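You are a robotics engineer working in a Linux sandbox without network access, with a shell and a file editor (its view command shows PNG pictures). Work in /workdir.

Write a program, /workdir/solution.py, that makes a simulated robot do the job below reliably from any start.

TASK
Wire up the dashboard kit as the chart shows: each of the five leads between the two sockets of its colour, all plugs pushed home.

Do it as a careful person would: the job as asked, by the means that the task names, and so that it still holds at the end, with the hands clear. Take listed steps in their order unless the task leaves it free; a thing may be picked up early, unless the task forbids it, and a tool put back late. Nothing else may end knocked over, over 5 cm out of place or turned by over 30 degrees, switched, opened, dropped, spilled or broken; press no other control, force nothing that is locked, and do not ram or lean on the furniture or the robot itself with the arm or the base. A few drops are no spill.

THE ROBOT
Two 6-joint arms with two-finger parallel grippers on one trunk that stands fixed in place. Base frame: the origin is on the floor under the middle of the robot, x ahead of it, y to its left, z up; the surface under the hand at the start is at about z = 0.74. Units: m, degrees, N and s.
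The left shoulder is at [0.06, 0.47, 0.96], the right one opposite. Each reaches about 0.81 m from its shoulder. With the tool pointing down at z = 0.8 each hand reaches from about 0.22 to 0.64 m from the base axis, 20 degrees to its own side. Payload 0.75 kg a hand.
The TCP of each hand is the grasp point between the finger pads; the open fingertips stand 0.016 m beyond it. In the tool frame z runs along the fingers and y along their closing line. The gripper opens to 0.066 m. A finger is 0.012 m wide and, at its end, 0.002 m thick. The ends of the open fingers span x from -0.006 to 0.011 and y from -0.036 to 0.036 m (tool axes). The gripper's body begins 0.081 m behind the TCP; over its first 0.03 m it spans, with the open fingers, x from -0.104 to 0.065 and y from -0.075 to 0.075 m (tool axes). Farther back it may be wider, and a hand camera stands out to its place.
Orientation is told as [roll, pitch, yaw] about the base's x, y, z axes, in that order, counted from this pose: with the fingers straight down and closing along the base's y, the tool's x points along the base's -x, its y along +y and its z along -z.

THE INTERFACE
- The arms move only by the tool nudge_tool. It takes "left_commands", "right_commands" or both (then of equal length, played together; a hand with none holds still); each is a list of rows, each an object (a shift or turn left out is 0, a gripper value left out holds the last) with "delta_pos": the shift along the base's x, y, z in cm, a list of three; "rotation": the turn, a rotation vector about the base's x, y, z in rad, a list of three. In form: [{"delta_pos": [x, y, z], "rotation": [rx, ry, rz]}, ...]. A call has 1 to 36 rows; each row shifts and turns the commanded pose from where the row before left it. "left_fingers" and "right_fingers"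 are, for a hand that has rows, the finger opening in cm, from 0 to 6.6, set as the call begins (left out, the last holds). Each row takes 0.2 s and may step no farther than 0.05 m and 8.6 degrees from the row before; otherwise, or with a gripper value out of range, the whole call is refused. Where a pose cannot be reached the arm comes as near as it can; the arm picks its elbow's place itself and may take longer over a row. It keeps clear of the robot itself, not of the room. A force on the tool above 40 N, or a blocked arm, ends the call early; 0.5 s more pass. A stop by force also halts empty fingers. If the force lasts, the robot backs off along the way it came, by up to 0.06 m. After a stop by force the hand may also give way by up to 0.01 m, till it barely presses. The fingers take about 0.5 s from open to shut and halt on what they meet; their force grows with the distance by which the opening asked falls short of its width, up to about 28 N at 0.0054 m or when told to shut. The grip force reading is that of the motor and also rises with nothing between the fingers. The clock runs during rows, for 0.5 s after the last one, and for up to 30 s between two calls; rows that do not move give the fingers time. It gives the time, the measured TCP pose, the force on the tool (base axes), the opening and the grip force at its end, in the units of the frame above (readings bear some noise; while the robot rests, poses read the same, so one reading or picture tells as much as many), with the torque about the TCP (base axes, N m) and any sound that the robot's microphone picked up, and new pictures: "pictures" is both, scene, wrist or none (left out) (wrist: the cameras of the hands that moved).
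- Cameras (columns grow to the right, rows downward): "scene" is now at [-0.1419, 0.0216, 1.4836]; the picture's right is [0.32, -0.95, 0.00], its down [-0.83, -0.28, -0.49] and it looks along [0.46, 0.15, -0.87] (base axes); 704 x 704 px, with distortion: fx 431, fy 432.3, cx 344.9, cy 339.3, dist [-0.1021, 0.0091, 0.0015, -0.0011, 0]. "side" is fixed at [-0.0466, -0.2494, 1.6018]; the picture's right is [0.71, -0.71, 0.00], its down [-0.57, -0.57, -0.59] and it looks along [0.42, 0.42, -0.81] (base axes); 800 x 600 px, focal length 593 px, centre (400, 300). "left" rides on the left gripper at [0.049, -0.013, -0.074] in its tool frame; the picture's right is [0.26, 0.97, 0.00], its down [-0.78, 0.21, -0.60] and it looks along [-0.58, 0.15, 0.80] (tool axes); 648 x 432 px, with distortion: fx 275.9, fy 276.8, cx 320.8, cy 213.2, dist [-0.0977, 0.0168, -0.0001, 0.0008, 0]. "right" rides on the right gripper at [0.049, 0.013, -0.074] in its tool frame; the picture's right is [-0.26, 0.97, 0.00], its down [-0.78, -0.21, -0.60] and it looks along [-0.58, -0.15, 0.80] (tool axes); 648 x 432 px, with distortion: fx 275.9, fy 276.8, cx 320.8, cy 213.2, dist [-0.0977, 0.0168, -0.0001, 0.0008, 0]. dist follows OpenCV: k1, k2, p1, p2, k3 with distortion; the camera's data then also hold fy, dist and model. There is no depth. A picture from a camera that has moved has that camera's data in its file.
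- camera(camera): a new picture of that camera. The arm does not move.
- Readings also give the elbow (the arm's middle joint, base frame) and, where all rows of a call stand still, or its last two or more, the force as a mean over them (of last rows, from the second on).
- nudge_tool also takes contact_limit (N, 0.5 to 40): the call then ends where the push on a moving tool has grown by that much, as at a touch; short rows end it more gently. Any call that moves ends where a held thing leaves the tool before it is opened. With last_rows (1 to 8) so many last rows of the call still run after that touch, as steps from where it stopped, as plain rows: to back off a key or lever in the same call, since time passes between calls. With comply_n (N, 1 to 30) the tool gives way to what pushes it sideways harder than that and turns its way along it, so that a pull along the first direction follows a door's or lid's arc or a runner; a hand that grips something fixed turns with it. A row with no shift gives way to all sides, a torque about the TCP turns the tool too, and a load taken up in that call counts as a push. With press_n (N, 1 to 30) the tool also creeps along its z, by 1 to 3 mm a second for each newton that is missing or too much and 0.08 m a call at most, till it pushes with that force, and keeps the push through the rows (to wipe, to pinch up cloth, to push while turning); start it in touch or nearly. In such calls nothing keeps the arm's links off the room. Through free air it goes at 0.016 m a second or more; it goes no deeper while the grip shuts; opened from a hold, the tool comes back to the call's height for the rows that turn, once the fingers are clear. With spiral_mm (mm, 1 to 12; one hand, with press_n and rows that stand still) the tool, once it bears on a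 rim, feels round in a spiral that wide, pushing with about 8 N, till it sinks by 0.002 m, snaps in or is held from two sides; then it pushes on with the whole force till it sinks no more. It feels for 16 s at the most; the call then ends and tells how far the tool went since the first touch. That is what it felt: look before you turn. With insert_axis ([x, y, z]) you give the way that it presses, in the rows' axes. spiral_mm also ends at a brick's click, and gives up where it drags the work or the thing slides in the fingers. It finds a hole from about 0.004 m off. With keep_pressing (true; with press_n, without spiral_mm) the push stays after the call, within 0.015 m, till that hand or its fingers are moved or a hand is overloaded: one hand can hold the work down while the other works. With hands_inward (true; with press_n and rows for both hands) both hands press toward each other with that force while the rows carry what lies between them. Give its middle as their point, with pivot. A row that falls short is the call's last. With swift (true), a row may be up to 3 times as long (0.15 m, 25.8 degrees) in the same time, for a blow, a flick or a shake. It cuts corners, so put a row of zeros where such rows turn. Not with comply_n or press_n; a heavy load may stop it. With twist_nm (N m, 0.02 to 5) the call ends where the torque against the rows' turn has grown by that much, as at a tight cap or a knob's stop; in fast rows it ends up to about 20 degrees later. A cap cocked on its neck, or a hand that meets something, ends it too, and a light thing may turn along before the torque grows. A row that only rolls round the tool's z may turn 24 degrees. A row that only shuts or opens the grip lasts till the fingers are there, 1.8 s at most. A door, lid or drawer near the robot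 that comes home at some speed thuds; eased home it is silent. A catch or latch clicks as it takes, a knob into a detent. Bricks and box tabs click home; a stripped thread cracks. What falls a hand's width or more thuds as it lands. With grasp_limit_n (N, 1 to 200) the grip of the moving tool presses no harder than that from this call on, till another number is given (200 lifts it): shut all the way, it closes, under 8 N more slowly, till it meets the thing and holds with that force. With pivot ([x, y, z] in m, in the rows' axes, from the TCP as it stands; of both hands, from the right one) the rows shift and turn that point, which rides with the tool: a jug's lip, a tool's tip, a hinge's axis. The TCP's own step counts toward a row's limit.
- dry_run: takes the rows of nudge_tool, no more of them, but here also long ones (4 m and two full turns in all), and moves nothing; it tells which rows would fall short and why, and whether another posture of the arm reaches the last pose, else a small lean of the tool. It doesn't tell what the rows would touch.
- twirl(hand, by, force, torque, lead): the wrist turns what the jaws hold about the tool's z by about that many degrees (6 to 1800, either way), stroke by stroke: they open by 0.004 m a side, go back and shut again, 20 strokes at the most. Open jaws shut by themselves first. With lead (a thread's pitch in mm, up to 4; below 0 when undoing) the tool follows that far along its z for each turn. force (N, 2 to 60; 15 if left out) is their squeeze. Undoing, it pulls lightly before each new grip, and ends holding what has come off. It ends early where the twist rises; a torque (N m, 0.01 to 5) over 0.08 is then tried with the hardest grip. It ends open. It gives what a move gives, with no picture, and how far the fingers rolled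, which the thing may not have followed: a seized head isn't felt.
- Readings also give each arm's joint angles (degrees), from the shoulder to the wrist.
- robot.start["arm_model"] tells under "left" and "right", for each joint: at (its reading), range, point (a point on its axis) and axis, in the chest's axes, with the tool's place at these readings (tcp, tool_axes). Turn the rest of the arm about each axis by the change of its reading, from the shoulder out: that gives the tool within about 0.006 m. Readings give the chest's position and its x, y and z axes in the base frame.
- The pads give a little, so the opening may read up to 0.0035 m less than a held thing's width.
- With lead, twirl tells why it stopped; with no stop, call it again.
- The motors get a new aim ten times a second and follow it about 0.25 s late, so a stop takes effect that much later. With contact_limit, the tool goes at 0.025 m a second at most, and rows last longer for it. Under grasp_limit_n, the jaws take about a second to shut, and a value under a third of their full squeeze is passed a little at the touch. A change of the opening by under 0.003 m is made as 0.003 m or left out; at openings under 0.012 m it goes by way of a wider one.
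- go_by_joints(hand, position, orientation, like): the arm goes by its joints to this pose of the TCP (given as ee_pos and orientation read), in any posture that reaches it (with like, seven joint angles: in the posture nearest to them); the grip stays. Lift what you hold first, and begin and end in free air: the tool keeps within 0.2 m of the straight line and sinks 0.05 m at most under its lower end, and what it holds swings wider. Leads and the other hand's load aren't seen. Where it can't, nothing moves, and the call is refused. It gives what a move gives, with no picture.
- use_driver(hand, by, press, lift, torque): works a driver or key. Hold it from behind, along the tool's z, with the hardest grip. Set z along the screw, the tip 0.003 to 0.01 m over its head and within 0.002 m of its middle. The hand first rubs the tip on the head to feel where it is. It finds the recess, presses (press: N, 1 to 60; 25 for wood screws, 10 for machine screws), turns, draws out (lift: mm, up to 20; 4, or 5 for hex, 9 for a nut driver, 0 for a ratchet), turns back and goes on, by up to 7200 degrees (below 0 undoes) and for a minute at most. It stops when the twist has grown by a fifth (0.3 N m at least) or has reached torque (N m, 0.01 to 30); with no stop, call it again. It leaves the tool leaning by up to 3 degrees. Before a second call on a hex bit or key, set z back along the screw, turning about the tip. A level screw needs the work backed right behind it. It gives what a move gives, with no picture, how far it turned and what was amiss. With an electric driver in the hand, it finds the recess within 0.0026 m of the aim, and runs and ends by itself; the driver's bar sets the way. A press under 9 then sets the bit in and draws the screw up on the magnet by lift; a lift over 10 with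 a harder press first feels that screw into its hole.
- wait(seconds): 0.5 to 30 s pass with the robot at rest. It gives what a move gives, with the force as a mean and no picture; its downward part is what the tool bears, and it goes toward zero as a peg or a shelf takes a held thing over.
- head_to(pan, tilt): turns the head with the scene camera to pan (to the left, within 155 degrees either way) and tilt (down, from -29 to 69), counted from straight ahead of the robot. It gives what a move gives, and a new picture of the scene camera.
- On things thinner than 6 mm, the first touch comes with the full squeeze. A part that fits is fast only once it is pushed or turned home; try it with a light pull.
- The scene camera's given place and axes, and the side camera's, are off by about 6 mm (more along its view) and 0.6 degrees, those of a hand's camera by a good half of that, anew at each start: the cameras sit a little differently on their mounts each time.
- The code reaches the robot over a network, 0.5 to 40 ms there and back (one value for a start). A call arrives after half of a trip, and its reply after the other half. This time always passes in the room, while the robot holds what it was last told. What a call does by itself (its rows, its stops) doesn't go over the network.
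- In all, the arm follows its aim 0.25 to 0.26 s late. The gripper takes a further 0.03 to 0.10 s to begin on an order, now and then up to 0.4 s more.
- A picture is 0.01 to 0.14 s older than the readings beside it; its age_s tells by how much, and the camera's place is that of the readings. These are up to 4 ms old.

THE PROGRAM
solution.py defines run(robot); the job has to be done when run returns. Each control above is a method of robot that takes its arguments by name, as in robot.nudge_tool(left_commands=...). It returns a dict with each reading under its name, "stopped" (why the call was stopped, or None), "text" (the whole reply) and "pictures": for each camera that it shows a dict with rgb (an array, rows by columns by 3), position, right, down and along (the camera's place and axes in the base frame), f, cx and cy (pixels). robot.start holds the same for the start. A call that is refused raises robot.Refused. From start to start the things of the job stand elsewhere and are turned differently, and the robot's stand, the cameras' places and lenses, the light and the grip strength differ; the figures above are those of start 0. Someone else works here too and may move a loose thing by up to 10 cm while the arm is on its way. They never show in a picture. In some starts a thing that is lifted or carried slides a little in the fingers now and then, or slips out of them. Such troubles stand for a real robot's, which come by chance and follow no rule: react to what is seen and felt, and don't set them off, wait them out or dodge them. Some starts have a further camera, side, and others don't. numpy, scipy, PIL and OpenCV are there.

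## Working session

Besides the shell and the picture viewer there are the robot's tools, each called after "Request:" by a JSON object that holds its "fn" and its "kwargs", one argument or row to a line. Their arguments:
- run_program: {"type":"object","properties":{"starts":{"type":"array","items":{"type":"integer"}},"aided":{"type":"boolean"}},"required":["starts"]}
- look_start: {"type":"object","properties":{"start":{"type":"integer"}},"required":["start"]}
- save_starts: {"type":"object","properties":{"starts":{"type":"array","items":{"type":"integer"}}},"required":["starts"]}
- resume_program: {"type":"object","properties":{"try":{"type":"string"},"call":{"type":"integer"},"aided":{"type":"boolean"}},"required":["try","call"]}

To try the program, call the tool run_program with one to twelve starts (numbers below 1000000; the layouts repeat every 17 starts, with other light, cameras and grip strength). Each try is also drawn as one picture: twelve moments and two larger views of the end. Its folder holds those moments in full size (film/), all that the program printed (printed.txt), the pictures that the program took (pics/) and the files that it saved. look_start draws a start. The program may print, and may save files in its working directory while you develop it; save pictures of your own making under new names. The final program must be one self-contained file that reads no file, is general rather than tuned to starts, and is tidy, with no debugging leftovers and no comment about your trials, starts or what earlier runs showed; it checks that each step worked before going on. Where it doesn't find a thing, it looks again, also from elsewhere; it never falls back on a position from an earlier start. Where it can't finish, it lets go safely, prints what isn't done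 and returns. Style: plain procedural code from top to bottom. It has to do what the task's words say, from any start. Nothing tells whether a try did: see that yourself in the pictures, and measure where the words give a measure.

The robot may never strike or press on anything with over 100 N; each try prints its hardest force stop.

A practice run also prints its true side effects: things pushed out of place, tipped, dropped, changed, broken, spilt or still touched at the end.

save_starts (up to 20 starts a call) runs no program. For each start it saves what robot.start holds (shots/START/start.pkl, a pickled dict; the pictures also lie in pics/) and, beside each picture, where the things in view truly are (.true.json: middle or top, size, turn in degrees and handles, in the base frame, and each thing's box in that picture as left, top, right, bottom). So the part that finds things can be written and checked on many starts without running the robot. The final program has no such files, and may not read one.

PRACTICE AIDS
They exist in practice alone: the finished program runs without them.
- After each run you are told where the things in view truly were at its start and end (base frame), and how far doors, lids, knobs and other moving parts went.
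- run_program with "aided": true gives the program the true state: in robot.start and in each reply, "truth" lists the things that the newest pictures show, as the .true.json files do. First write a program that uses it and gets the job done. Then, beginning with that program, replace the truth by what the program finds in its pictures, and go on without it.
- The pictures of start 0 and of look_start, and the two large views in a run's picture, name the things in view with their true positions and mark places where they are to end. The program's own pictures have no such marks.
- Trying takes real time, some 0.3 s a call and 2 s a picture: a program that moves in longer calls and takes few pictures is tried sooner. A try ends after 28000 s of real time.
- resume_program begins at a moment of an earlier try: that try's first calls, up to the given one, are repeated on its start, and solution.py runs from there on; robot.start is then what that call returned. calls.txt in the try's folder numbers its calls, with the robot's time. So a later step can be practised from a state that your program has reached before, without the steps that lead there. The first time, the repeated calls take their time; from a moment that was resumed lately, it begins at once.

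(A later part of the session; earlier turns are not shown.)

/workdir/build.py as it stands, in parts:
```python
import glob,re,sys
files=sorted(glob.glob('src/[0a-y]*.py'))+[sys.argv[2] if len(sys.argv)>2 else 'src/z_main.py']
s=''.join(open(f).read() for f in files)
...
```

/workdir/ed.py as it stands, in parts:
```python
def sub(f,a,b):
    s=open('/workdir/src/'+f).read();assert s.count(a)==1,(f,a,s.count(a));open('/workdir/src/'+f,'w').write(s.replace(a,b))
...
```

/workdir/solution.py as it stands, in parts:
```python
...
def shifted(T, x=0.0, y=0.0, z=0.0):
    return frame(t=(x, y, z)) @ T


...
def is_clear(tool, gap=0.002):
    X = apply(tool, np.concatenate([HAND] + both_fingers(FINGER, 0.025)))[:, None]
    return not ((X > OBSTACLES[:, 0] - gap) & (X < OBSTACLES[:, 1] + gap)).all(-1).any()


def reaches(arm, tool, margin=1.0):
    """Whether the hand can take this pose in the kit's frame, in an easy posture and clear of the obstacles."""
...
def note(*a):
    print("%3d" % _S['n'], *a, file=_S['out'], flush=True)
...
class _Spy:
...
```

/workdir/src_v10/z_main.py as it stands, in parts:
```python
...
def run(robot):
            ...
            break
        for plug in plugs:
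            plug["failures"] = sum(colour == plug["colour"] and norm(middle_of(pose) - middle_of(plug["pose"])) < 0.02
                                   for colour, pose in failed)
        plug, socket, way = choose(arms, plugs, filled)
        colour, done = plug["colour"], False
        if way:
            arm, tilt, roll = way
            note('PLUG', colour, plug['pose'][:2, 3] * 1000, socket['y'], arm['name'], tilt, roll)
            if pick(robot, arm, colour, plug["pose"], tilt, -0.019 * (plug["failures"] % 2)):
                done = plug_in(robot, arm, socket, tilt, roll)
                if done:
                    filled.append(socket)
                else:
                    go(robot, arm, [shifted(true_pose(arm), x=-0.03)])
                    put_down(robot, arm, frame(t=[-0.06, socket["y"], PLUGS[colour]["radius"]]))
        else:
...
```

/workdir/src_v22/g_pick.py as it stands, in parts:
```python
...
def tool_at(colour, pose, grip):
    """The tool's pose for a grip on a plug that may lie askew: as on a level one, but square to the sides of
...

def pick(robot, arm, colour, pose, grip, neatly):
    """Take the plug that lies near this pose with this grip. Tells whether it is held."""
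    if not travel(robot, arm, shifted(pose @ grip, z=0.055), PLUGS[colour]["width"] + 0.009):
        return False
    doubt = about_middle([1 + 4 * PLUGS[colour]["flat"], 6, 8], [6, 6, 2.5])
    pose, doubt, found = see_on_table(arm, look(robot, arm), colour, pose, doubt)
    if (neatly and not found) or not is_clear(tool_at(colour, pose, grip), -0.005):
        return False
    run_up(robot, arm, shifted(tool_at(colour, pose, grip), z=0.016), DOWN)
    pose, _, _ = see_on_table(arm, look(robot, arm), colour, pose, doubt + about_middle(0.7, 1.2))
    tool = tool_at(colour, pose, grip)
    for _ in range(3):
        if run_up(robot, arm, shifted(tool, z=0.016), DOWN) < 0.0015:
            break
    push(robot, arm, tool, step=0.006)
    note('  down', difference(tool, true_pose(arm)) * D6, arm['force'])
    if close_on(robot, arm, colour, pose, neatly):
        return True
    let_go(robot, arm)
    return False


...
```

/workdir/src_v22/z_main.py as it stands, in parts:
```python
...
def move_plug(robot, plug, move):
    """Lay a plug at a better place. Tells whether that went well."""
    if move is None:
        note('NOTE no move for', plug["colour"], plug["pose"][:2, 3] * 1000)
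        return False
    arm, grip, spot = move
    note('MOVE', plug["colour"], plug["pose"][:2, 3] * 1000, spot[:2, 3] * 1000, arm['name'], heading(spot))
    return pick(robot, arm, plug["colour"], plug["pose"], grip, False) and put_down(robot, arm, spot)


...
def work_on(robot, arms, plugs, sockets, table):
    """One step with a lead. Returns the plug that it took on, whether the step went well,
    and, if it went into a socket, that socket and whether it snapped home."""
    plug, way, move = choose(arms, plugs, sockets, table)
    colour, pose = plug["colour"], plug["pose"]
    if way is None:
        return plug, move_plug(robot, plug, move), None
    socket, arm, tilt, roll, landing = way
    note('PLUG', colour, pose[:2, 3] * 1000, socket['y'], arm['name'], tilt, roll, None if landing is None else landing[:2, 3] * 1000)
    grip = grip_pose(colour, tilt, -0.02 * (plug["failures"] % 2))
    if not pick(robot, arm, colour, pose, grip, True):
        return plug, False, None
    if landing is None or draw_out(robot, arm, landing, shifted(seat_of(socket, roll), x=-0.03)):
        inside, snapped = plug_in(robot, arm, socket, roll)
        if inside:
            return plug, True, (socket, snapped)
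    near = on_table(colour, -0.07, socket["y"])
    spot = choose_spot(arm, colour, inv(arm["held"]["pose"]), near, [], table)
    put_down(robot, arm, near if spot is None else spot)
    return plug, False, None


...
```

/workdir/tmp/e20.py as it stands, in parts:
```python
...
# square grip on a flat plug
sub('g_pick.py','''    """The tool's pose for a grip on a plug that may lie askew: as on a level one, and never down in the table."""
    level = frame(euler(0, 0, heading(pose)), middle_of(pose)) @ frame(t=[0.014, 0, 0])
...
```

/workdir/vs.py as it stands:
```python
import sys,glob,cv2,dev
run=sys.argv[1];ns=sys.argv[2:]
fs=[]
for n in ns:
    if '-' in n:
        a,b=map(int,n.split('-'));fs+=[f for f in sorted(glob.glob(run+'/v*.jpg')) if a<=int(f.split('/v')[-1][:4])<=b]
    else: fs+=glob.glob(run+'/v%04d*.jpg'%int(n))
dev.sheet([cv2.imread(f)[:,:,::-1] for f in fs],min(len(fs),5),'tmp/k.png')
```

View /workdir/runs/022_start323/film.png

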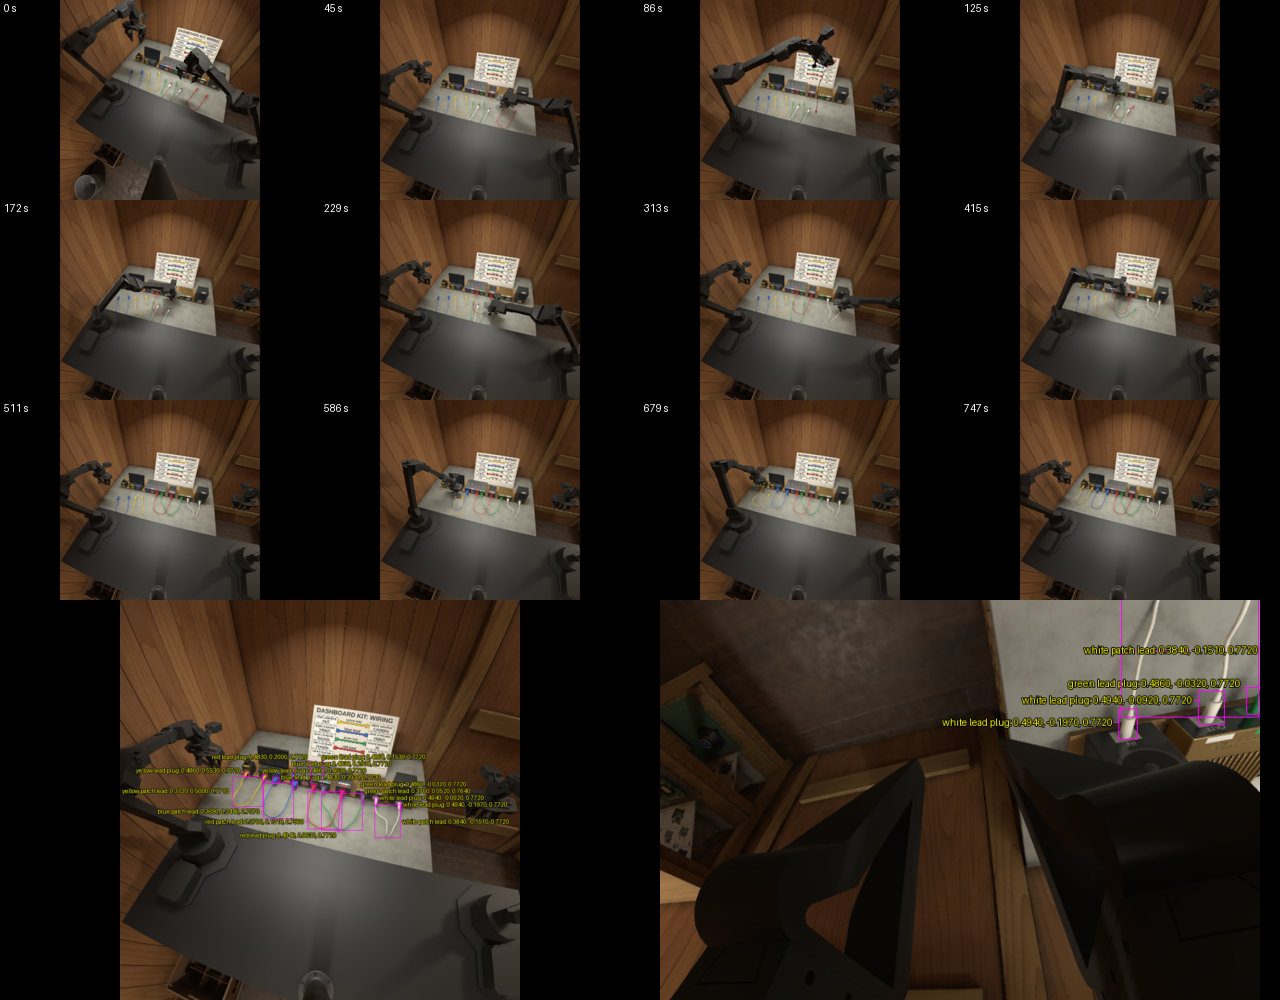

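```bash
cd /workdir && awk '$1>=455 && $1<=500' runs/022_start310/out.txt | cut -c1-200 | head -70; ./py vs.py runs/022_start310 462-486
```

```text
456   kit 0.78 [-0.  -0.1 -0.1 -0.2 -0.4 -0. ]
456   held 0.52 [-0.  -0.   0.2 -0.8 -0.   0.5]
456    seen [14.4 -0.5 -0.1] [ 0.1  0.4 -0.1]
456  snapped True
458   go left [-20.4 352.4  95.4] err [ 0.3 -0.  -0.3  4.1 -0.1  0.6] [-1.   0.  -2.6]
459   go left [-23.9 353.   84.2] err [ 0.1  0.1 -0.  -1.3 -0.6  0.4] [-5.  -0.9  0.3]
460   kit 0.67 [-0.1 -0.4 -0.  -0.6  0.3 -0. ]
460   in socket 0.66 yellow 0.353 [-0.   0.3 -0.5  0.3 -0.  -0. ]
460 RESULT True
462 SURVEY ['yellow -71 261 -10 (1.13)']
462 PLUG yellow [-71.2 260.6] 0.253 left 15 0 None
463   go left [-89.8 263.8  73.2] err [-0.3  0.2  0.5  2.4  0.4 -0.4] [-3.4  0.6  1.6]
464   kit 0.68 [-0.2 -0.1 -0.2  0.6  0.4  0.4]
464   on table 0.67 [ 0.   1.6 -2.  -1.5 -1.1 -1.9] 4.531864082309211
466   run_up err [ 0.1 -0.1 -0.1 -3.7 -1.8  1.1] [ 0.7 -0.6  0.2  5.6 -0.2  3. ]
467   kit 0.59 [-0.   0.1 -0.   0.5  0.2 -0.1]
467   on table 0.65 [-0.2 -0.4 -0.  -0.2 -0.   0.5] 4.980905849229167
469   run_up err [ 0.1  0.  -0.1 -0.7  1.5  0.8] [ 0.7 -0.6  0.3  6.  -1.4  2.4]
471   run_up err [ 0.2  0.  -0.2 -0.6  0.3 -0.3] [ 0.6 -0.6  0.5  6.4 -1.6  2.6]
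472   down [ 0.2  0.  -0.2 -1.2 -0.5 -1. ] [0.7 0.8 3.4]
473   closed 0.0104 [ 0.   4.   0.  -4.6  0.  -0.9]
474   go left [-59.2 253.   47.8] err [ 0.7 -0.1  0.1 -1.6  0.2 -1.1] [1.4 0.4 2.1]
475   kit 0.62 [ 0.   0.1  0.   0.1 -0.2  0.2]
475   held 0.60 [ 0.  -5.3 -1.   0.7 -0.2  0.9]
475  try [0.  0.5]
475   no way to go in like that [ -1.4 169.3   0.1 -23.1  -0.2 -27.1]
476   go left [-80.7 252.9  46.9] err [-0.2 -0.2  0.2  3.   0.3  1.4] [ 4.8 -0.9 -3. ]
477   go left [-148.6  234.8   39.8] err [-0.3  0.1  0.5 -1.1  0.3  0.8] [ 1.6 -0.3  2.6]
478   go left [-148.6  234.8   21.8] err [-0.1  0.4  0.2 -1.6  1.  -0.7] [1.2 0.2 3. ]
480   go left [-155.7  235.8   70.4] err [ 0.1 -0.2  0.1 -0.4  1.3  2. ] [ 1.4  0.7 -3.7]
480 RESULT False
482 SURVEY ['yellow -138 218 -50 (0.93)']
482 PLUG yellow [-138.   218.3] 0.253 left 20 0 None
483   go left [-148.6  230.9   73.4] err [-0.7  0.8  0.4  1.2  1.3 -0.9] [0.  0.5 3.3]
484   kit 0.41 [-0.3 -0.2  0.2  0.4 -0.2  1.1]
484   on table 0.69 [-0.1 -1.1  5.   2.7  2.7 -3.3] 2.471243234538746
486   run_up err [ 0.1 -0.5  0.   2.4 -0.1 -0.2] [ 0.8 -1.1  0.5  7.7 -1.5  2.3]
487   kit 0.26 [ 0.1  0.1  0.   0.2 -0.3  0.1]
487   on table 0.68 [-0.1 -0.4 -0.4  0.2  0.3  0.8] 3.209692888077895
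489   run_up err [ 0.  -0.3  0.3  0.6  0.3 -0. ] [ 0.8 -0.8  0.3  7.2 -1.6  2.3]
490   down [ 0.   0.  -0.2 -1.5 -0.6 -0.9] [-2.3  1.9  5.3]
491   closed 0.0106 [ 0.   2.   0.  -0.5  0.   2.2]
492   go left [-55.6 253.   50.2] err [ 0.7 -0.1 -0.6 -1.2  0.3 -3.7] [ 1.4 -0.7  2. ]
493   kit 0.62 [ 0.   0.   0.   0.3 -0.1 -0.4]
493   held 0.51 [ 0.1  0.8 -0.4 -0.6  0.2  0.5]
493  try [0.  0.5]
495   run_up err [ 0.2 -0.1  0.2  0.8  0.2 -0.5] [ 0.1 -0.6  0.5  7.3 -2.   5.1]
496   kit 0.43 [-0.1  0.   0.  -0.7 -0.3  0.1]
496   held 0.54 [-0.   0.2  0.2 -0.3  0.1  0.1]
496   lined [-4.2  0.2  0.2] [0.1 0.1 0.5]
497   push 0.0 [-1.5  0.2  0.2] [-0.2  0.2  0.4] [-4.5  0.4  1.4] [0. 0.]
498   push 0.0 [1.8 0.4 0. ] [-0.2  0.2  0.4] [-4.2 -0.4  1. ] [0. 0.]
499   push 0.0 [ 3.5  0.1 -1.1] [-0.2  0.4  0.3] [-5.8 -1.   1.6] [0. 0.]
500   push 0.0 [ 4.9  0.1 -1.4] [-0.2  0.4  0.3] [-7.4  1.2  2.9] [-0.8  0. ]
```

View /workdir/tmp/k.png

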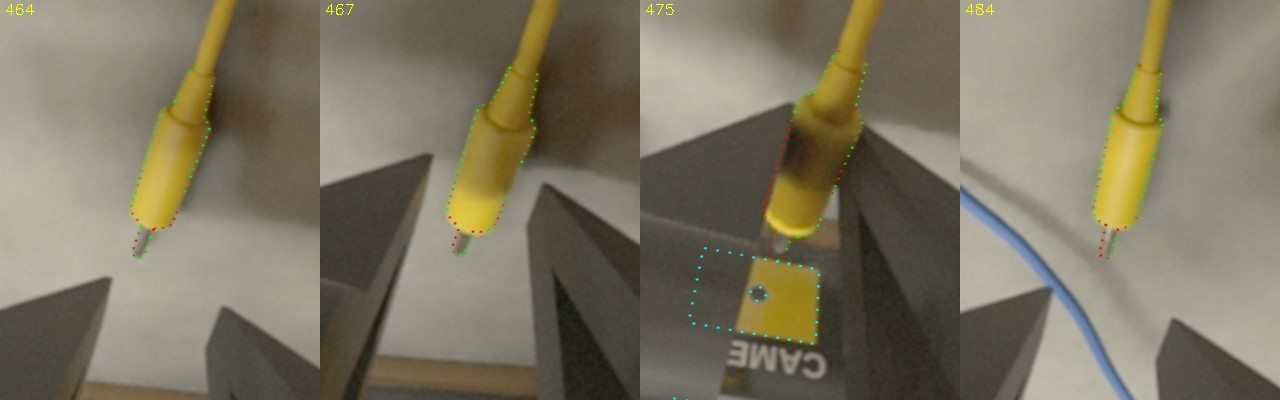

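```bash
cd /workdir && for f in runs/01[3-9]*/out.txt runs/02*/out.txt; do awk -v f=$f '$2=="MOVE"{m=1;next} $2=="PLUG"{m=0} m==1 && $2=="on" && $3=="table"{printf "%s ", $4; m=0}' $f; done; echo; cat ed.py; cat summ.py
```

```text
0.71 0.62 0.72 0.72 0.67 0.59 0.74 0.77 0.74 0.51 0.74 0.20 0.68 0.73 0.75 0.05 0.04 0.03 0.08 0.74 0.76 0.71 0.66 0.74 0.71 0.62 0.76 0.65 0.64 0.75 0.70 0.74 0.75 0.72 0.44 0.72 0.63 0.70 0.72 0.75 0.69 0.71 0.76 0.72 0.73 0.56 0.45 0.13 0.50 0.66 0.15 0.41 0.72 0.69 0.72 0.10 0.75 0.72 0.69 0.63 0.59 0.76 0.74 0.61 0.77 0.45 0.65 0.73 0.60 0.71 0.72 0.74 0.72 0.69 0.70 0.74 0.73 0.73 0.74 0.70 0.69 0.73 0.69 0.64 0.67 0.71 0.74 0.73 0.74 0.68 0.75 0.72 0.74 0.66 0.70 0.60 0.49 0.40 0.46 0.68 0.75 0.68 0.46 0.67 0.64 0.73 0.70 0.58 0.69 
def sub(f,a,b):
    s=open('/workdir/src/'+f).read();assert s.count(a)==1,(f,a,s.count(a));open('/workdir/src/'+f,'w').write(s.replace(a,b))
def cut(f,a,b,new):
    s=open('/workdir/src/'+f).read();i=s.index(a);j=s.index(b,i) if b else len(s);open('/workdir/src/'+f,'w').write(s[:i]+new+s[j:])
import sys,re
for run in sys.argv[1:]:
    out=[];cur=None
    for l in open(run+'/out.txt'):
        w=l.split()
        if len(w)<2: continue
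        if w[1] in('PLUG','MOVE'):
            v=re.findall(r'-?\d+\.?\d*',l)
            cur='%s:%s%s'%(w[0],w[2][0],('%d'%(float(v[3])*1000) if w[1]=='PLUG' else '>'))+('L' if 'left' in l else 'R');tries=0;fm=0;snap=False
        elif w[1]=='RESULT' and cur:
            out.append(cur+('/%d'%fm if fm else '')+('x%d'%tries if tries>1 else '')+('' if 'True' in l else ' **FAIL**'));cur=None
        elif cur:
            if w[1]=='try':tries+=1
            if w[1]=='push':fm=max(fm,float(w[2]))
            if w[1]=='STOP':cur+='!' if 'force' in l else '!(%s)'%l[10:70]
            if w[1]=='push_home':cur+='(home %s)'%w[2]
            if w[1]=='TEXT' and 'snap' not in l:cur+='{%s}'%l.split('TEXT')[1].strip()[:40]
        elif w[1] in ('STOP','NOTE','FINAL'): out.append(l.strip()[:150])
    print(run[5:],' '.join(out))
```

```bash
cd /workdir && for f in runs/01[3-9]*/out.txt runs/02*/out.txt; do awk -v f=$f '$2=="MOVE"{m=1;mv=$0;p=0;next} $2=="PLUG"{m=0} m==1 && $2=="on" && $3=="table"{if($4<0.3){print f, mv; p=1}; m=0} p==1 && ($2=="on"||$2=="closed"||$2=="RESULT"){print "     ", substr($0,1,80)} $2=="RESULT"{p=0}' $f; done
```

```text
runs/013_start106/out.txt 374 MOVE yellow [-208.2  123.6] [-174.  220.] left 0.0 2
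      376   on table 0.20 [ -0.   -0.4   4.7 -13.7  -0.2  -0.9] 4.992954247519367
      379   on table 0.31 [ 0.  -3.3 -7.5 -1.7 -4.8  1. ] 6.144316922617203
      383   closed 0.0029 [ 0.  13.6  0.  -9.8  0.  -5.1]
      387 RESULT True
runs/013_start108/out.txt 129 MOVE white [-297.2 -525.2] [-250. -470.] right -40.0 2
      131   on table 0.05 [  0.   -3.6   6.2 -17.4  -1.2   2. ] 7.554542531426185
      134   on table 0.03 [-0.  -2.2 -4.7 -4.9 -3.3  1.3] 7.6403034472842215
      142   closed 0.0 [  13.7   -0.  -179.5   -3.9  -36.9   51.6]
      144 RESULT False
runs/013_start108/out.txt 470 MOVE white [-265.  -542.1] [-250. -470.] right 0.0 2
      472   on table 0.04 [  0.   10.5  35.3 -11.4   5.3  -2.8] 7.713622683294907
      475   on table 0.05 [ 0.   3.3 12.6  0.9 20.  -1.3] 6.492074910271707
      483   closed 0.0 [  0.    0.2   0.  -21.4   0.   60.7]
      485 RESULT False
runs/013_start108/out.txt 504 MOVE white [-297.2 -525.2] [-250. -455.] right -40.0 2
      506   on table 0.03 [  0.    1.9   5.1 -13.3  -1.1   1.2] 8.863439092125047
      509   on table 0.05 [ -0.    0.9   0.8 -17.8  -7.5   2.3] 9.677494417528033
      517   closed 0.0 [  13.8   -0.  -179.5   -3.5  -41.7   45.1]
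      519 RESULT False
runs/013_start108/out.txt 541 MOVE white [-265.  -542.1] [-250. -470.] right 0.0 2
      543   on table 0.08 [  0.   -0.1 -13.1  -8.5 -20.8  -0.4] 6.543146683276289
      546   on table 0.05 [ 0.1  6.9 35.  -9.7  2.8 -1.9] 7.215679725632257
      554   closed 0.0 [  0.   -0.6   0.  -20.1   0.   62.7]
      556 RESULT False
runs/019_start304/out.txt 507 MOVE blue [-216.   357.1] [-169.  370.] left -40.0 2
      509   on table 0.13 [-0.5 -0.2  2.4 -2.   6.3 -1.2] 4.736124924449759
      512   on table 0.14 [11.7  3.7  2.1 -1.4  5.8 -5.5] 2.0288932075473345
      518   closed 0.0109 [ 0.  -0.3  0.   0.6  0.  -0.1]
      522 RESULT True
runs/019_start304/out.txt 685 MOVE blue [-165.8  255.8] [-154.  115.] left 0.0 1
      687   on table 0.15 [ 2.2  8.   5.4  7.5 -2.  -2.5] 4.811996320591046
      690   on table 0.13 [ 2.4  1.9  6.   7.1 -1.9  1.7] 7.961574908991879
      696   closed 0.0109 [ 0.  -0.1  0.   0.4  0.   0.1]
      700 RESULT False
runs/019_start304/out.txt 1080 MOVE blue [-172.2   60.2] [-184.   40.] left 40.0 1
      1082   on table 0.10 [  2.4  -4.7  -6.5 -11.8  -4.3   2. ] 6.320675582296272
      1085   on table 0.26 [ -6.3   0.9   5.9 -10.1  -3.7   2.9] 9.481377439553919
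      1091   closed 0.0 [  15.3   -0.  -179.4   -0.1  -33.4    1.1]
      1093 RESULT False
```

```bash
cd /workdir && PYTHONPATH=. python - <<'E'
from ed import *
sub('g_pick.py','''def pick(robot, arm, colour, pose, grip, neatly):
    """Take the plug that lies near this pose with this grip. Tells whether it is held."""
''','''def pick(robot, arm, plug, grip, neatly):
    """Take a plug with this grip. Tells whether it is held. One that the hand's camera cannot make out is only
    felt for if the head has seen it at the same place again, and if it need not be taken neatly."""
    colour, pose = plug["colour"], plug["pose"]
''')
sub('g_pick.py','''    if (neatly and not found) or not is_clear(tool_at(colour, pose, grip), -0.005):''','''    if not (found or (plug["failures"] and not neatly)) or not is_clear(tool_at(colour, pose, grip), -0.005):''')
sub('z_main.py','pick(robot, arm, plug["colour"], plug["pose"], grip, False)','pick(robot, arm, plug, grip, False)')
sub('z_main.py','pick(robot, arm, colour, pose, grip, True)','pick(robot, arm, plug, grip, True)')
sub('z_main.py','''    colour, pose = plug["colour"], plug["pose"]
    if way is None:''','''    colour = plug["colour"]
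    if way is None:''')
sub('z_main.py',"note('PLUG', colour, pose[:2, 3] * 1000","note('PLUG', colour, plug['pose'][:2, 3] * 1000")
E
cat > tmp/faults.py <<'E'


# practice only: own stand-ins for slips and for a moved plug
_F = dict(rng=None, shut=dict(left=False, right=False), drops=0, moves=0, last={})
_Spy_getattr = _Spy.__getattr__
def _faulty(self, name):
    call = _Spy_getattr(self, name)
    if name != 'nudge_tool': return call
    if _F['rng'] is None: _F['rng'] = np.random.default_rng(int(abs(np.sum(self.start['left_wrist_force']) * 1000 + np.sum(self.start['right_ee_pos']) * 1e4)))
    def nudge(**kw):
        hand = 'left' if 'left_commands' in kw else 'right'; rows = kw[hand + '_commands']; rng = _F['rng']
        if hand + '_fingers' in kw: _F['shut'][hand] = kw[hand + '_fingers'] == 0
        last = _F['last']
        if last and _F['shut'][hand] and hand + '_fingers' not in kw and last[hand + '_finger_gap'] > 0.002 and len(rows) > 4 and _F['drops'] < 3:
            P = np.array(last[hand + '_ee_pos']) + np.cumsum([r['delta_pos'] for r in rows], 0) / 100
            ok = [k for k in range(1, len(rows)) if P[k, 2] > 0.80]
            if ok and rng.random() < 0.14:
                k = int(rng.choice(ok)); _F['drops'] += 1
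                call(**{hand + '_commands': rows[:k + 1]})
                note('NOTE DROP at', P[k] * 1000)
                call(**{hand + '_commands': [dict(delta_pos=[0, 0, 0])] * 4, hand + '_fingers': 3.5})
                r = call(**{hand + '_commands': [dict(delta_pos=[0, 0, 0])] * 3, hand + '_fingers': 0})
                _F['last'] = r
                return dict(r, stopped='the held thing left the tool')
        _F['last'] = r = call(**kw)
        return r
    return nudge
_Spy.__getattr__ = _faulty
_pick = pick
def pick(robot, arm, plug, grip, neatly):
    rng = _F['rng']
    if _F['moves'] < 2 and rng.random() < 0.12:
        d = rng.normal(size=2); d *= rng.uniform(0.01, 0.06) / norm(d)
        pose = shifted(plug['pose'], *d)
        if reaches(arm, pose @ grip):
            _F['moves'] += 1; note('NOTE WRONG PLACE', d * 1000)
            return _pick(robot, arm, dict(plug, pose=pose), grip, neatly)
    return _pick(robot, arm, plug, grip, neatly)
E
python build.py dev && cat tmp/faults.py >> solution.py && python -c "compile(open('solution.py').read(),'s','exec')"
sed -i "s/            if w\[1\]=='try':tries+=1/            if w[1]=='NOTE':cur+='<%s>'%' '.join(w[2:])\n            if w[1]=='try':tries+=1/" summ.py
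```

```text
1465 lines
```

Request:
{"fn": "run_program", "kwargs": {
  "starts": [330,331,332,333,334,335]
}}

```text
start 330: the program ran to its end; ended at 856 s after 557 calls; force stops 0; side effects: none; picture: runs/023_start330/film.png
truly, at the start (base frame, m): yellow patch lead middle [0.325, 0.358, 0.743]; yellow lead plug middle [0.451, 0.388, 0.746], turned -99.0 degrees; yellow lead plug middle [0.434, 0.289, 0.746], turned -99.0 degrees; blue patch lead middle [0.26, 0.511, 0.743]; blue lead plug middle [0.38, 0.55, 0.746], turned -95.0 degrees; blue lead plug middle [0.371, 0.45, 0.746], turned -95.0 degrees; green patch lead middle [0.273, 0.197, 0.743]; green lead plug middle [0.399, 0.226, 0.746], turned -100.0 degrees; green lead plug middle [0.382, 0.128, 0.746], turned -100.0 degrees; red patch lead middle [0.305, -0.223, 0.743]; red lead plug middle [0.383, -0.124, 0.746], turned -62.0 degrees; red lead plug middle [0.431, -0.212, 0.746], turned -62.0 degrees; white patch lead middle [0.296, -0.06, 0.743]; white lead plug middle [0.387, 0.028, 0.747], turned -69.0 degrees; white lead plug middle [0.423, -0.065, 0.747], turned -69.0 degrees
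truly, at the end (base frame, m): yellow patch lead middle [0.373, 0.5, 0.772]; yellow lead plug middle [0.486, 0.453, 0.772], turned 92.0 degrees; yellow lead plug middle [0.486, 0.553, 0.772], turned -90.0 degrees; blue patch lead middle [0.369, 0.342, 0.756]; blue lead plug middle [0.483, 0.393, 0.772], turned -90.0 degrees; blue lead plug middle [0.483, 0.293, 0.772], turned -90.0 degrees; green patch lead middle [0.374, 0.063, 0.755]; green lead plug middle [0.486, 0.153, 0.772], turned -90.0 degrees; green lead plug middle [0.486, -0.032, 0.772], turned -90.0 degrees; red patch lead middle [0.37, 0.133, 0.755]; red lead plug middle [0.484, 0.2, 0.772], turned -90.0 degrees; red lead plug middle [0.484, 0.063, 0.772], turned -90.0 degrees; white patch lead middle [0.394, -0.144, 0.757]; white lead plug middle [0.494, -0.197, 0.772], turned -90.0 degrees; white lead plug middle [0.494, -0.092, 0.772], turned -90.0 degrees
All five leads are plugged in.

start 331: the program ran to its end; ended at 878 s after 584 calls; force stops 0; side effects: none; picture: runs/023_start331/film.png
truly, at the start (base frame, m): yellow patch lead middle [0.288, 0.363, 0.744]; yellow lead plug middle [0.412, 0.396, 0.746], turned -98.0 degrees; yellow lead plug middle [0.399, 0.297, 0.746], turned -99.0 degrees; blue patch lead middle [0.298, 0.582, 0.743]; blue lead plug middle [0.424, 0.572, 0.746], turned -118.0 degrees; blue lead plug middle [0.377, 0.483, 0.746], turned -118.0 degrees; green patch lead middle [0.324, 0.319, 0.743]; green lead plug middle [0.451, 0.343, 0.746], turned -101.0 degrees; green lead plug middle [0.43, 0.246, 0.746], turned -102.0 degrees; red patch lead middle [0.334, -0.117, 0.743]; red lead plug middle [0.455, -0.08, 0.746], turned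 -96.0 degrees; red lead plug middle [0.444, -0.18, 0.746], turned -96.0 degrees; white patch lead middle [0.295, 0.032, 0.743]; white lead plug middle [0.415, 0.071, 0.747], turned -95.0 degrees; white lead plug middle [0.406, -0.029, 0.747], turned -95.0 degrees
truly, at the end (base frame, m): yellow patch lead middle [0.373, 0.5, 0.772]; yellow lead plug middle [0.486, 0.453, 0.772], turned 91.0 degrees; yellow lead plug middle [0.486, 0.553, 0.772], turned -90.0 degrees; blue patch lead middle [0.369, 0.345, 0.755]; blue lead plug middle [0.483, 0.393, 0.772], turned -90.0 degrees; blue lead plug middle [0.483, 0.293, 0.772], turned -90.0 degrees; green patch lead middle [0.377, 0.053, 0.767]; green lead plug middle [0.486, -0.032, 0.772], turned 90.0 degrees; green lead plug middle [0.486, 0.153, 0.772], turned -90.0 degrees; red patch lead middle [0.371, 0.132, 0.767]; red lead plug middle [0.484, 0.2, 0.772], turned -90.0 degrees; red lead plug middle [0.484, 0.063, 0.772], turned 89.0 degrees; white patch lead middle [0.382, -0.15, 0.771]; white lead plug middle [0.494, -0.197, 0.772], turned 91.0 degrees; white lead plug middle [0.494, -0.092, 0.772], turned -90.0 degrees
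All five leads are plugged in.

start 332: the program ran to its end; ended at 914 s after 575 calls; force stops 0; side effects: none; picture: runs/023_start332/film.png
truly, at the start (base frame, m): yellow patch lead middle [0.265, 0.335, 0.743]; yellow lead plug middle [0.387, 0.377, 0.746], turned -94.0 degrees; yellow lead plug middle [0.38, 0.277, 0.746], turned -94.0 degrees; blue patch lead middle [0.29, 0.485, 0.743]; blue lead plug middle [0.377, 0.577, 0.746], turned -67.0 degrees; blue lead plug middle [0.417, 0.485, 0.746], turned -67.0 degrees; green patch lead middle [0.29, 0.156, 0.743]; green lead plug middle [0.396, 0.238, 0.746], turned -70.0 degrees; green lead plug middle [0.411, 0.147, 0.746], turned -69.0 degrees; red patch lead middle [0.326, -0.175, 0.743]; red lead plug middle [0.409, -0.08, 0.746], turned -65.0 degrees; red lead plug middle [0.452, -0.171, 0.746], turned -65.0 degrees; white patch lead middle [0.309, 0.031, 0.743]; white lead plug middle [0.416, 0.089, 0.747], turned -82.0 degrees; white lead plug middle [0.434, 0.003, 0.747], turned -86.0 degrees
truly, at the end (base frame, m): yellow patch lead middle [0.369, 0.506, 0.755]; yellow lead plug middle [0.486, 0.553, 0.772], turned -90.0 degrees; yellow lead plug middle [0.486, 0.453, 0.772], turned -90.0 degrees; blue patch lead middle [0.369, 0.345, 0.755]; blue lead plug middle [0.483, 0.393, 0.772], turned -90.0 degrees; blue lead plug middle [0.483, 0.293, 0.772], turned -90.0 degrees; green patch lead middle [0.373, 0.062, 0.756]; green lead plug middle [0.485, 0.153, 0.772], turned -90.0 degrees; green lead plug middle [0.486, -0.032, 0.772], turned -90.0 degrees; red patch lead middle [0.37, 0.132, 0.757]; red lead plug middle [0.484, 0.063, 0.772], turned 90.0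 degrees; red lead plug middle [0.484, 0.2, 0.772], turned 90.0 degrees; white patch lead middle [0.385, -0.152, 0.772]; white lead plug middle [0.494, -0.197, 0.772], turned 92.0 degrees; white lead plug middle [0.494, -0.092, 0.772], turned -90.0 degrees
All five leads are plugged in.

start 333: the program ran to its end; ended at 978 s after 600 calls; force stops 1, the hardest at 42 N; side effects: none; picture: runs/023_start333/film.png
truly, at the start (base frame, m): yellow patch lead middle [0.32, 0.281, 0.743]; yellow lead plug middle [0.418, 0.359, 0.746], turned -72.0 degrees; yellow lead plug middle [0.45, 0.264, 0.746], turned -80.0 degrees; blue patch lead middle [0.311, 0.587, 0.743]; blue lead plug middle [0.437, 0.592, 0.746], turned -111.0 degrees; blue lead plug middle [0.401, 0.499, 0.746], turned -111.0 degrees; green patch lead middle [0.305, 0.159, 0.743]; green lead plug middle [0.428, 0.205, 0.746], turned -87.0 degrees; green lead plug middle [0.419, 0.105, 0.746], turned -93.0 degrees; red patch lead middle [0.287, -0.094, 0.744]; red lead plug middle [0.409, -0.113, 0.746], turned -122.0 degrees; red lead plug middle [0.364, -0.194, 0.746], turned -121.0 degrees; white patch lead middle [0.299, -0.022, 0.744]; white lead plug middle [0.41, 0.042, 0.747], turned -82.0 degrees; white lead plug middle [0.417, -0.047, 0.747], turned -77.0 degrees
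truly, at the end (base frame, m): yellow patch lead middle [0.369, 0.507, 0.754]; yellow lead plug middle [0.486, 0.553, 0.772], turned -90.0 degrees; yellow lead plug middle [0.486, 0.453, 0.772], turned -90.0 degrees; blue patch lead middle [0.368, 0.342, 0.756]; blue lead plug middle [0.483, 0.393, 0.772], turned -91.0 degrees; blue lead plug middle [0.483, 0.293, 0.772], turned -90.0 degrees; green patch lead middle [0.377, 0.051, 0.765]; green lead plug middle [0.486, -0.032, 0.772], turned 89.0 degrees; green lead plug middle [0.486, 0.153, 0.772], turned -90.0 degrees; red patch lead middle [0.375, 0.118, 0.763]; red lead plug middle [0.484, 0.063, 0.772], turned 91.0 degrees; red lead plug middle [0.484, 0.2, 0.772], turned 90.0 degrees; white patch lead middle [0.38, -0.144, 0.758]; white lead plug middle [0.494, -0.197, 0.772], turned 90.0 degrees; white lead plug middle [0.494, -0.092, 0.772], turned 90.0 degrees
All five leads are plugged in.

start 334: the program ran to its end; ended at 890 s after 570 calls; force stops 0; side effects: none; picture: runs/023_start334/film.png
truly, at the start (base frame, m): yellow patch lead middle [0.312, 0.334, 0.743]; yellow lead plug middle [0.416, 0.41, 0.746], turned -77.0 degrees; yellow lead plug middle [0.439, 0.312, 0.746], turned -77.0 degrees; blue patch lead middle [0.327, 0.595, 0.743]; blue lead plug middle [0.453, 0.61, 0.746], turned -106.0 degrees; blue lead plug middle [0.425, 0.514, 0.746], turned -106.0 degrees; green patch lead middle [0.323, 0.146, 0.743]; green lead plug middle [0.439, 0.202, 0.746], turned -87.0 degrees; green lead plug middle [0.444, 0.102, 0.746], turned -87.0 degrees; red patch lead middle [0.287, -0.114, 0.743]; red lead plug middle [0.414, -0.114, 0.746], turned -113.0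 degrees; red lead plug middle [0.374, -0.206, 0.746], turned -113.0 degrees; white patch lead middle [0.278, 0.028, 0.743]; white lead plug middle [0.404, 0.034, 0.747], turned -110.0 degrees; white lead plug middle [0.369, -0.06, 0.747], turned -110.0 degrees
truly, at the end (base frame, m): yellow patch lead middle [0.373, 0.5, 0.773]; yellow lead plug middle [0.486, 0.453, 0.772], turned 92.0 degrees; yellow lead plug middle [0.486, 0.553, 0.772], turned -90.0 degrees; blue patch lead middle [0.369, 0.343, 0.756]; blue lead plug middle [0.483, 0.393, 0.772], turned -90.0 degrees; blue lead plug middle [0.483, 0.293, 0.772], turned -90.0 degrees; green patch lead middle [0.376, 0.053, 0.763]; green lead plug middle [0.486, -0.032, 0.772], turned 90.0 degrees; green lead plug middle [0.486, 0.153, 0.772], turned -90.0 degrees; red patch lead middle [0.37, 0.13, 0.755]; red lead plug middle [0.484, 0.2, 0.772], turned -90.0 degrees; red lead plug middle [0.483, 0.063, 0.771], turned -91.0 degrees; white patch lead middle [0.383, -0.15, 0.771]; white lead plug middle [0.494, -0.197, 0.772], turned 91.0 degrees; white lead plug middle [0.494, -0.092, 0.772], turned -90.0 degrees
All five leads are plugged in.

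start 335: the program ran to its end; ended at 1011 s after 619 calls; force stops 3, the hardest at 49 N; side effects: none; picture: runs/023_start335/film.png
truly, at the start (base frame, m): yellow patch lead middle [0.309, 0.416, 0.743]; yellow lead plug middle [0.437, 0.43, 0.746], turned -107.0 degrees; yellow lead plug middle [0.409, 0.334, 0.746], turned -107.0 degrees; blue patch lead middle [0.29, 0.594, 0.743]; blue lead plug middle [0.415, 0.579, 0.746], turned -120.0 degrees; blue lead plug middle [0.365, 0.492, 0.746], turned -120.0 degrees; green patch lead middle [0.299, 0.144, 0.743]; green lead plug middle [0.414, 0.202, 0.746], turned -86.0 degrees; green lead plug middle [0.421, 0.103, 0.746], turned -86.0 degrees; red patch lead middle [0.285, -0.168, 0.743]; red lead plug middle [0.409, -0.141, 0.746], turned -101.0 degrees; red lead plug middle [0.39, -0.239, 0.746], turned -101.0 degrees; white patch lead middle [0.327, 0.016, 0.743]; white lead plug middle [0.441, 0.071, 0.747], turned -88.0 degrees; white lead plug middle [0.445, -0.029, 0.747], turned -88.0 degrees
truly, at the end (base frame, m): yellow patch lead middle [0.382, 0.512, 0.756]; yellow lead plug middle [0.486, 0.453, 0.772], turned -91.0 degrees; yellow lead plug middle [0.486, 0.553, 0.772], turned -90.0 degrees; blue patch lead middle [0.369, 0.344, 0.756]; blue lead plug middle [0.483, 0.393, 0.773], turned -90.0 degrees; blue lead plug middle [0.483, 0.293, 0.772], turned -90.0 degrees; green patch lead middle [0.374, 0.062, 0.755]; green lead plug middle [0.486, 0.153, 0.772], turned -90.0 degrees; green lead plug middle [0.486, -0.032, 0.772], turned -90.0 degrees; red patch lead middle [0.371, 0.14, 0.758]; red lead plug middle [0.484, 0.063, 0.772], turned 90.0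 degrees; red lead plug middle [0.484, 0.2, 0.772], turned 90.0 degrees; white patch lead middle [0.383, -0.151, 0.771]; white lead plug middle [0.494, -0.197, 0.772], turned 91.0 degrees; white lead plug middle [0.494, -0.092, 0.772], turned -90.0 degrees
All five leads are plugged in.
```

```bash
cd /workdir && python summ.py runs/023*; grep -h -B6 -A8 "STOP" runs/023_start33[35]/out.txt | cut -c1-190
```

```text
023_start330 14:r>R<WRONG PLACE [-1.9 17. ]> 29:r0L/16 71:r-137L/16 106:w-292R<DROP at [ 356.9 -44. 1154.3]>{heard: thud} **FAIL** 124:w-292R<WRONG PLACE [ -3.4 -47.5]> **FAIL** 128:w-292R/16 181:w-397R/12 224:g-47L<DROP at [276.3 101.7 937.4]>{heard: thud} **FAIL** 244:g-47L<DROP at [381.9 152.3 827. ]> **FAIL** 263 NOTE parking by joints 266:g-47L/16 309:g-232R/16 349 NOTE make way for blue 349:y>L 364:b93L/12 401:b193L/12 437:y353L/16 485:y253L/20x2
023_start331 14:r>R<DROP at [460.3 -53.6 832. ]> **FAIL** 32:r>R<DROP at [467.7 -52. 838.3]> **FAIL** 50:r>R 69:r-137L<DROP at [ 435.8 101. 1235.4]>{heard: thud} **FAIL** 87:r-137L/20 133:r0L<WRONG PLACE [26.1 13. ]>/12 176:w-292R/28 235:w-397R/12 285:g-47L/16 328:g-232L/24 371 NOTE make way for blue 371:y>L 386:b93L/20 429:b193L<WRONG PLACE [ -9.4 -11.2]>/16 470:y353L/12 522:y253L/20
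023_start332 14:r>R<WRONG PLACE [-2.4 31.3]> **FAIL** 18:r>R 35:r-137L<DROP at [310.1 85.6 906.5]>{heard: thud} **FAIL** 55:r-137L<DROP at [369. 66.7 827.8]> **FAIL** 75:r-137L<DROP at [438.6 51.3 800.2]> **FAIL** 115:r-137L/16 160:r0L/12 198:w-292R/12 245:w-397R/16 289:g-47L/28 334:g-232R/16 379 NOTE make way for blue 379:y>L 394:b93L/16 429:b193L<WRONG PLACE [45.1 30.2]> **FAIL** 433:b193L/16 468:y353L/20 514:y253L/12
023_start333 14:r>R 31:r>R<WRONG PLACE [-53.5 -5.2]> **FAIL** 35:r>R **FAIL** 48:r-137L<DROP at [ 382. 141.9 1109.6]>{heard: thud} **FAIL** 67 NOTE make way for red 67:w>R 82:r-137L/20 125:r0L/12 161:w-292R<DROP at [334.9 42.2 924.5]>{heard: thud} **FAIL** 177:w>R<WRONG PLACE [-7.3 15.7]> 192:w-292R<DROP at [ 482.6 -182.6 1234.7]>{heard: thud} **FAIL** 211:w>R!{right hand out of reach, approached as f} **FAIL** 230:w-292R/8 286:w-397R/20 334:g-47L/24 382:g-232R/24 425:b93L/16 463:b193L/16 501:y353L/12 540:y253L/20
023_start334 14:r>R<WRONG PLACE [-35.2 -7.1]> **FAIL** 18:r>R 33:r>R 48:r-137L<DROP at [ 372.2 8.2 1238.8]>{heard: thud} **FAIL** 65 NOTE search by hand red [(array([-139., -175.]), np.float64(0.73)), (array([-121.8, -189.8]), np.float64(0.72)), (array([-156.2, -197.8]), np.float 68:r-137L!(topped in row 4 (left hand): the held thing left the tool; t)(home True)/36 134:r0L<DROP at [430.1 125.6 835. ]> **FAIL** 150:r0L/12 188:w-292R/20 240:w-397R/16 292:g-47L/20 333:g-232R/20 373 NOTE make way for blue 373:y>L 388:b93L/20 424:b193L/16 464:y353L/12 510:y253L/12
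023_start335 14:r>R<WRONG PLACE [10. 41.2]> **FAIL** 18:r>R 33:r0L<DROP at [ 476.5 5.4 1255.6]>{heard: thud} **FAIL** 53:r0L<WRONG PLACE [-15.3 20.8]><DROP at [282.7 134.8 934.7]>{heard: thud} **FAIL** 74:r0L<DROP at [ 482.7 -7.8 1229.3]>{heard: thud} **FAIL** 94:r>L!!! **FAIL** 106:w-292R/24 157:w-397R/24 203:g-47L/16 247:g-232R/16 294:b93L/16 332:b193L/12 362:y353L/16 401:y253L(home True)/24 464 NOTE search by hand red [(array([  -8. , -221.1]), np.float64(0.69)), (array([ -39.4, -218.8]), np.float64(0.68)), (array([ -35., -155.]), np.floa 466 NOTE search by hand red [(array([  -8. , -221.1]), np.float64(0.69)), (array([ -39.4, -218.8]), np.float64(0.68)), (array([ -35., -155.]), np.floa 469:r>L **FAIL** 473 NOTE search by hand red [(array([  -8. , -221.1]), np.float64(0.7)), (array([ -39.4, -218.8]), np.float64(0.67)), (array([ -35., -155.]), np.float 475 NOTE search by hand red [(array([  -8. , -221.1]), np.float64(0.7)), (array([ -39.4, -218.8]), np.float64(0.67)), (array([ -35., -155.]), np.float 478:r>L **FAIL** 493 NOTE search by hand red [(array([  -8. , -219.1]), np.float64(0.54)), (array([ -39.4, -220.8]), np.float64(0.61)), (array([ -35., -157.]), np.floa 495 NOTE search by hand red [(array([  -8. , -219.1]), np.float64(0.54)), (array([ -39.4, -220.8]), np.float64(0.61)), (array([ -35., -157.]), np.floa 498:r>L 515:r0L/16 557:r-137L/20
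212   go right [ -35.  -435.8   73.5] err [  0.1   3.4  -0.9 -11.9  -5.3   4.7] [-6.5 -1.8  1.2]
213   kit 0.40 [ 0.4 -0.1 -0.3  1.4  1.7  2.6]
213   on table 0.55 [-0.1  0.8  0.1  3.7  0.8 -1.3] 5.842180069100003
215   run_up err [ 0.3 -0.2  1.  -1.  -6.8  9.7] [ -1.9  -2.8  -2.7  15.1   7.1 -24.4]
216   kit 0.28 [-0.1  0.1  0.2  0.4  0.2  0.6]
216   on table 0.57 [-0.  -0.1  0.4 -0.   0.2  0.6] 6.378527946704499
218 STOP stopped in row 5 (right hand): the force on the tool passed its limit at 42 N (the readings are from after the stop); the commanded pose is now the measured one
218   run_up err [-0.2  0.1  1.1 -1.4 -7.1  9.8] [ -1.9  -2.8  -2.7  15.1   7.1 -24.4]
220   run_up err [ 0.4  0.2 -0.5 -1.9  2.1 -2.5] [ -2.1  -3.   -2.3  16.5   5.6 -22.5]
222   run_up err [-0.1  0.1  0.4 -0.9 -0.9  0.5] [ -2.1  -3.   -2.6  17.2   6.2 -22.9]
223   down [ 0.1 -0.1  0.6 -1.3  4.7  0.1] [-12.6  -4.6   8.3]
224   closed 0.0126 [  0.  -10.9   0.  -17.4   0.    5.9]
225 TEXT right hand out of reach, approached as far as the arm can: row 13 (row 13: the arm can't take that pose from this posture; short by 0.007 m and 6.0 degrees)
225   go right [-121.2 -395.    39.3] err [-0.4 -0.8 40.8 37.2 -9.7 22.3] [ 6.   2.9 -4.4]
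226   go right [ -84.1 -404.7   50. ] err [-0.2 -0.9 -0.3  2.7 -0.3  8.3] [-1.3 -1.7  2.2]
--
 92 RESULT False
 94 SURVEY ['red -8 -223 -60 (0.80)', 'red -39 -219 -100 (0.74)']
 94 MOVE red [  -8.  -223.1] [ -80. -170.] left 0.0
 95   go left [ -20.  -202.4   73.6] err [  1.2  -0.9   0.   -6.1   3.2 -10. ] [-6.7  7.8  0.5]
 96   kit 0.77 [-0.2 -0.4 -0.3 -0.1  0.   0.9]
 96   on table 0.71 [-0.   5.9 -0.3  1.3 -0.4 -1.1] 6.287512930652068
 97 STOP stopped in row 3 (left hand): the force on the tool passed its limit at 40 N (the readings are from after the stop); the commanded pose is now the measured one
 97   run_up err [ 0.7 -1.  -0.1  0.3  1.6 28. ] [-1.8 -2.8 -0.9  2.4  1.2 35. ]
 98   kit 0.76 [-0.  -0.1  0.  -0.3 -0.3  0.1]
 98   on table 0.70 [-0.  -0.1 -0.1 -0.5 -0.1  0.3] 6.6217584294583345
100 STOP stopped in row 9 (left hand): the force on the tool passed its limit at 49 N (the readings are from after the stop); the commanded pose is now the measured one
100   run_up err [-0.9  0.1  0.9 -0.1 -0.9 27.4] [-1.8 -2.8 -0.9  2.4  1.2 35. ]
101 STOP stopped in row 9 (left hand): the force on the tool passed its limit at 48 N (the readings are from after the stop); the commanded pose is now the measured one
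101   down [-1.6 -0.1  1.1 -0.3 -3.  42.2] [-5.3  7.   7.2]
102   closed 0.0 [  0.  -12.3   0.   -3.5   0.   45.7]
104   go left [ -25.6 -206.6  111.2] err [ 0.7  0.3 -0.2  0.3  0.  -8.3] [-2.1  1.4 -5. ]
104 RESULT False
106 SURVEY ['white -55 -235 0 (1.27)', 'white -49 -129 0 (0.98)']
106 PLUG white [ -55. -235.] -0.292 right 20 0 [ -70. -402.]
107   go right [ -71.5 -235.    73.4] err [ 1.1 -0.9 -0.3  2.6  4.3  8.8] [-4.3 -6.4  0.1]
108   kit 0.75 [ 0.  -0.8  3.   0.8 -5.8 -0.3]
```

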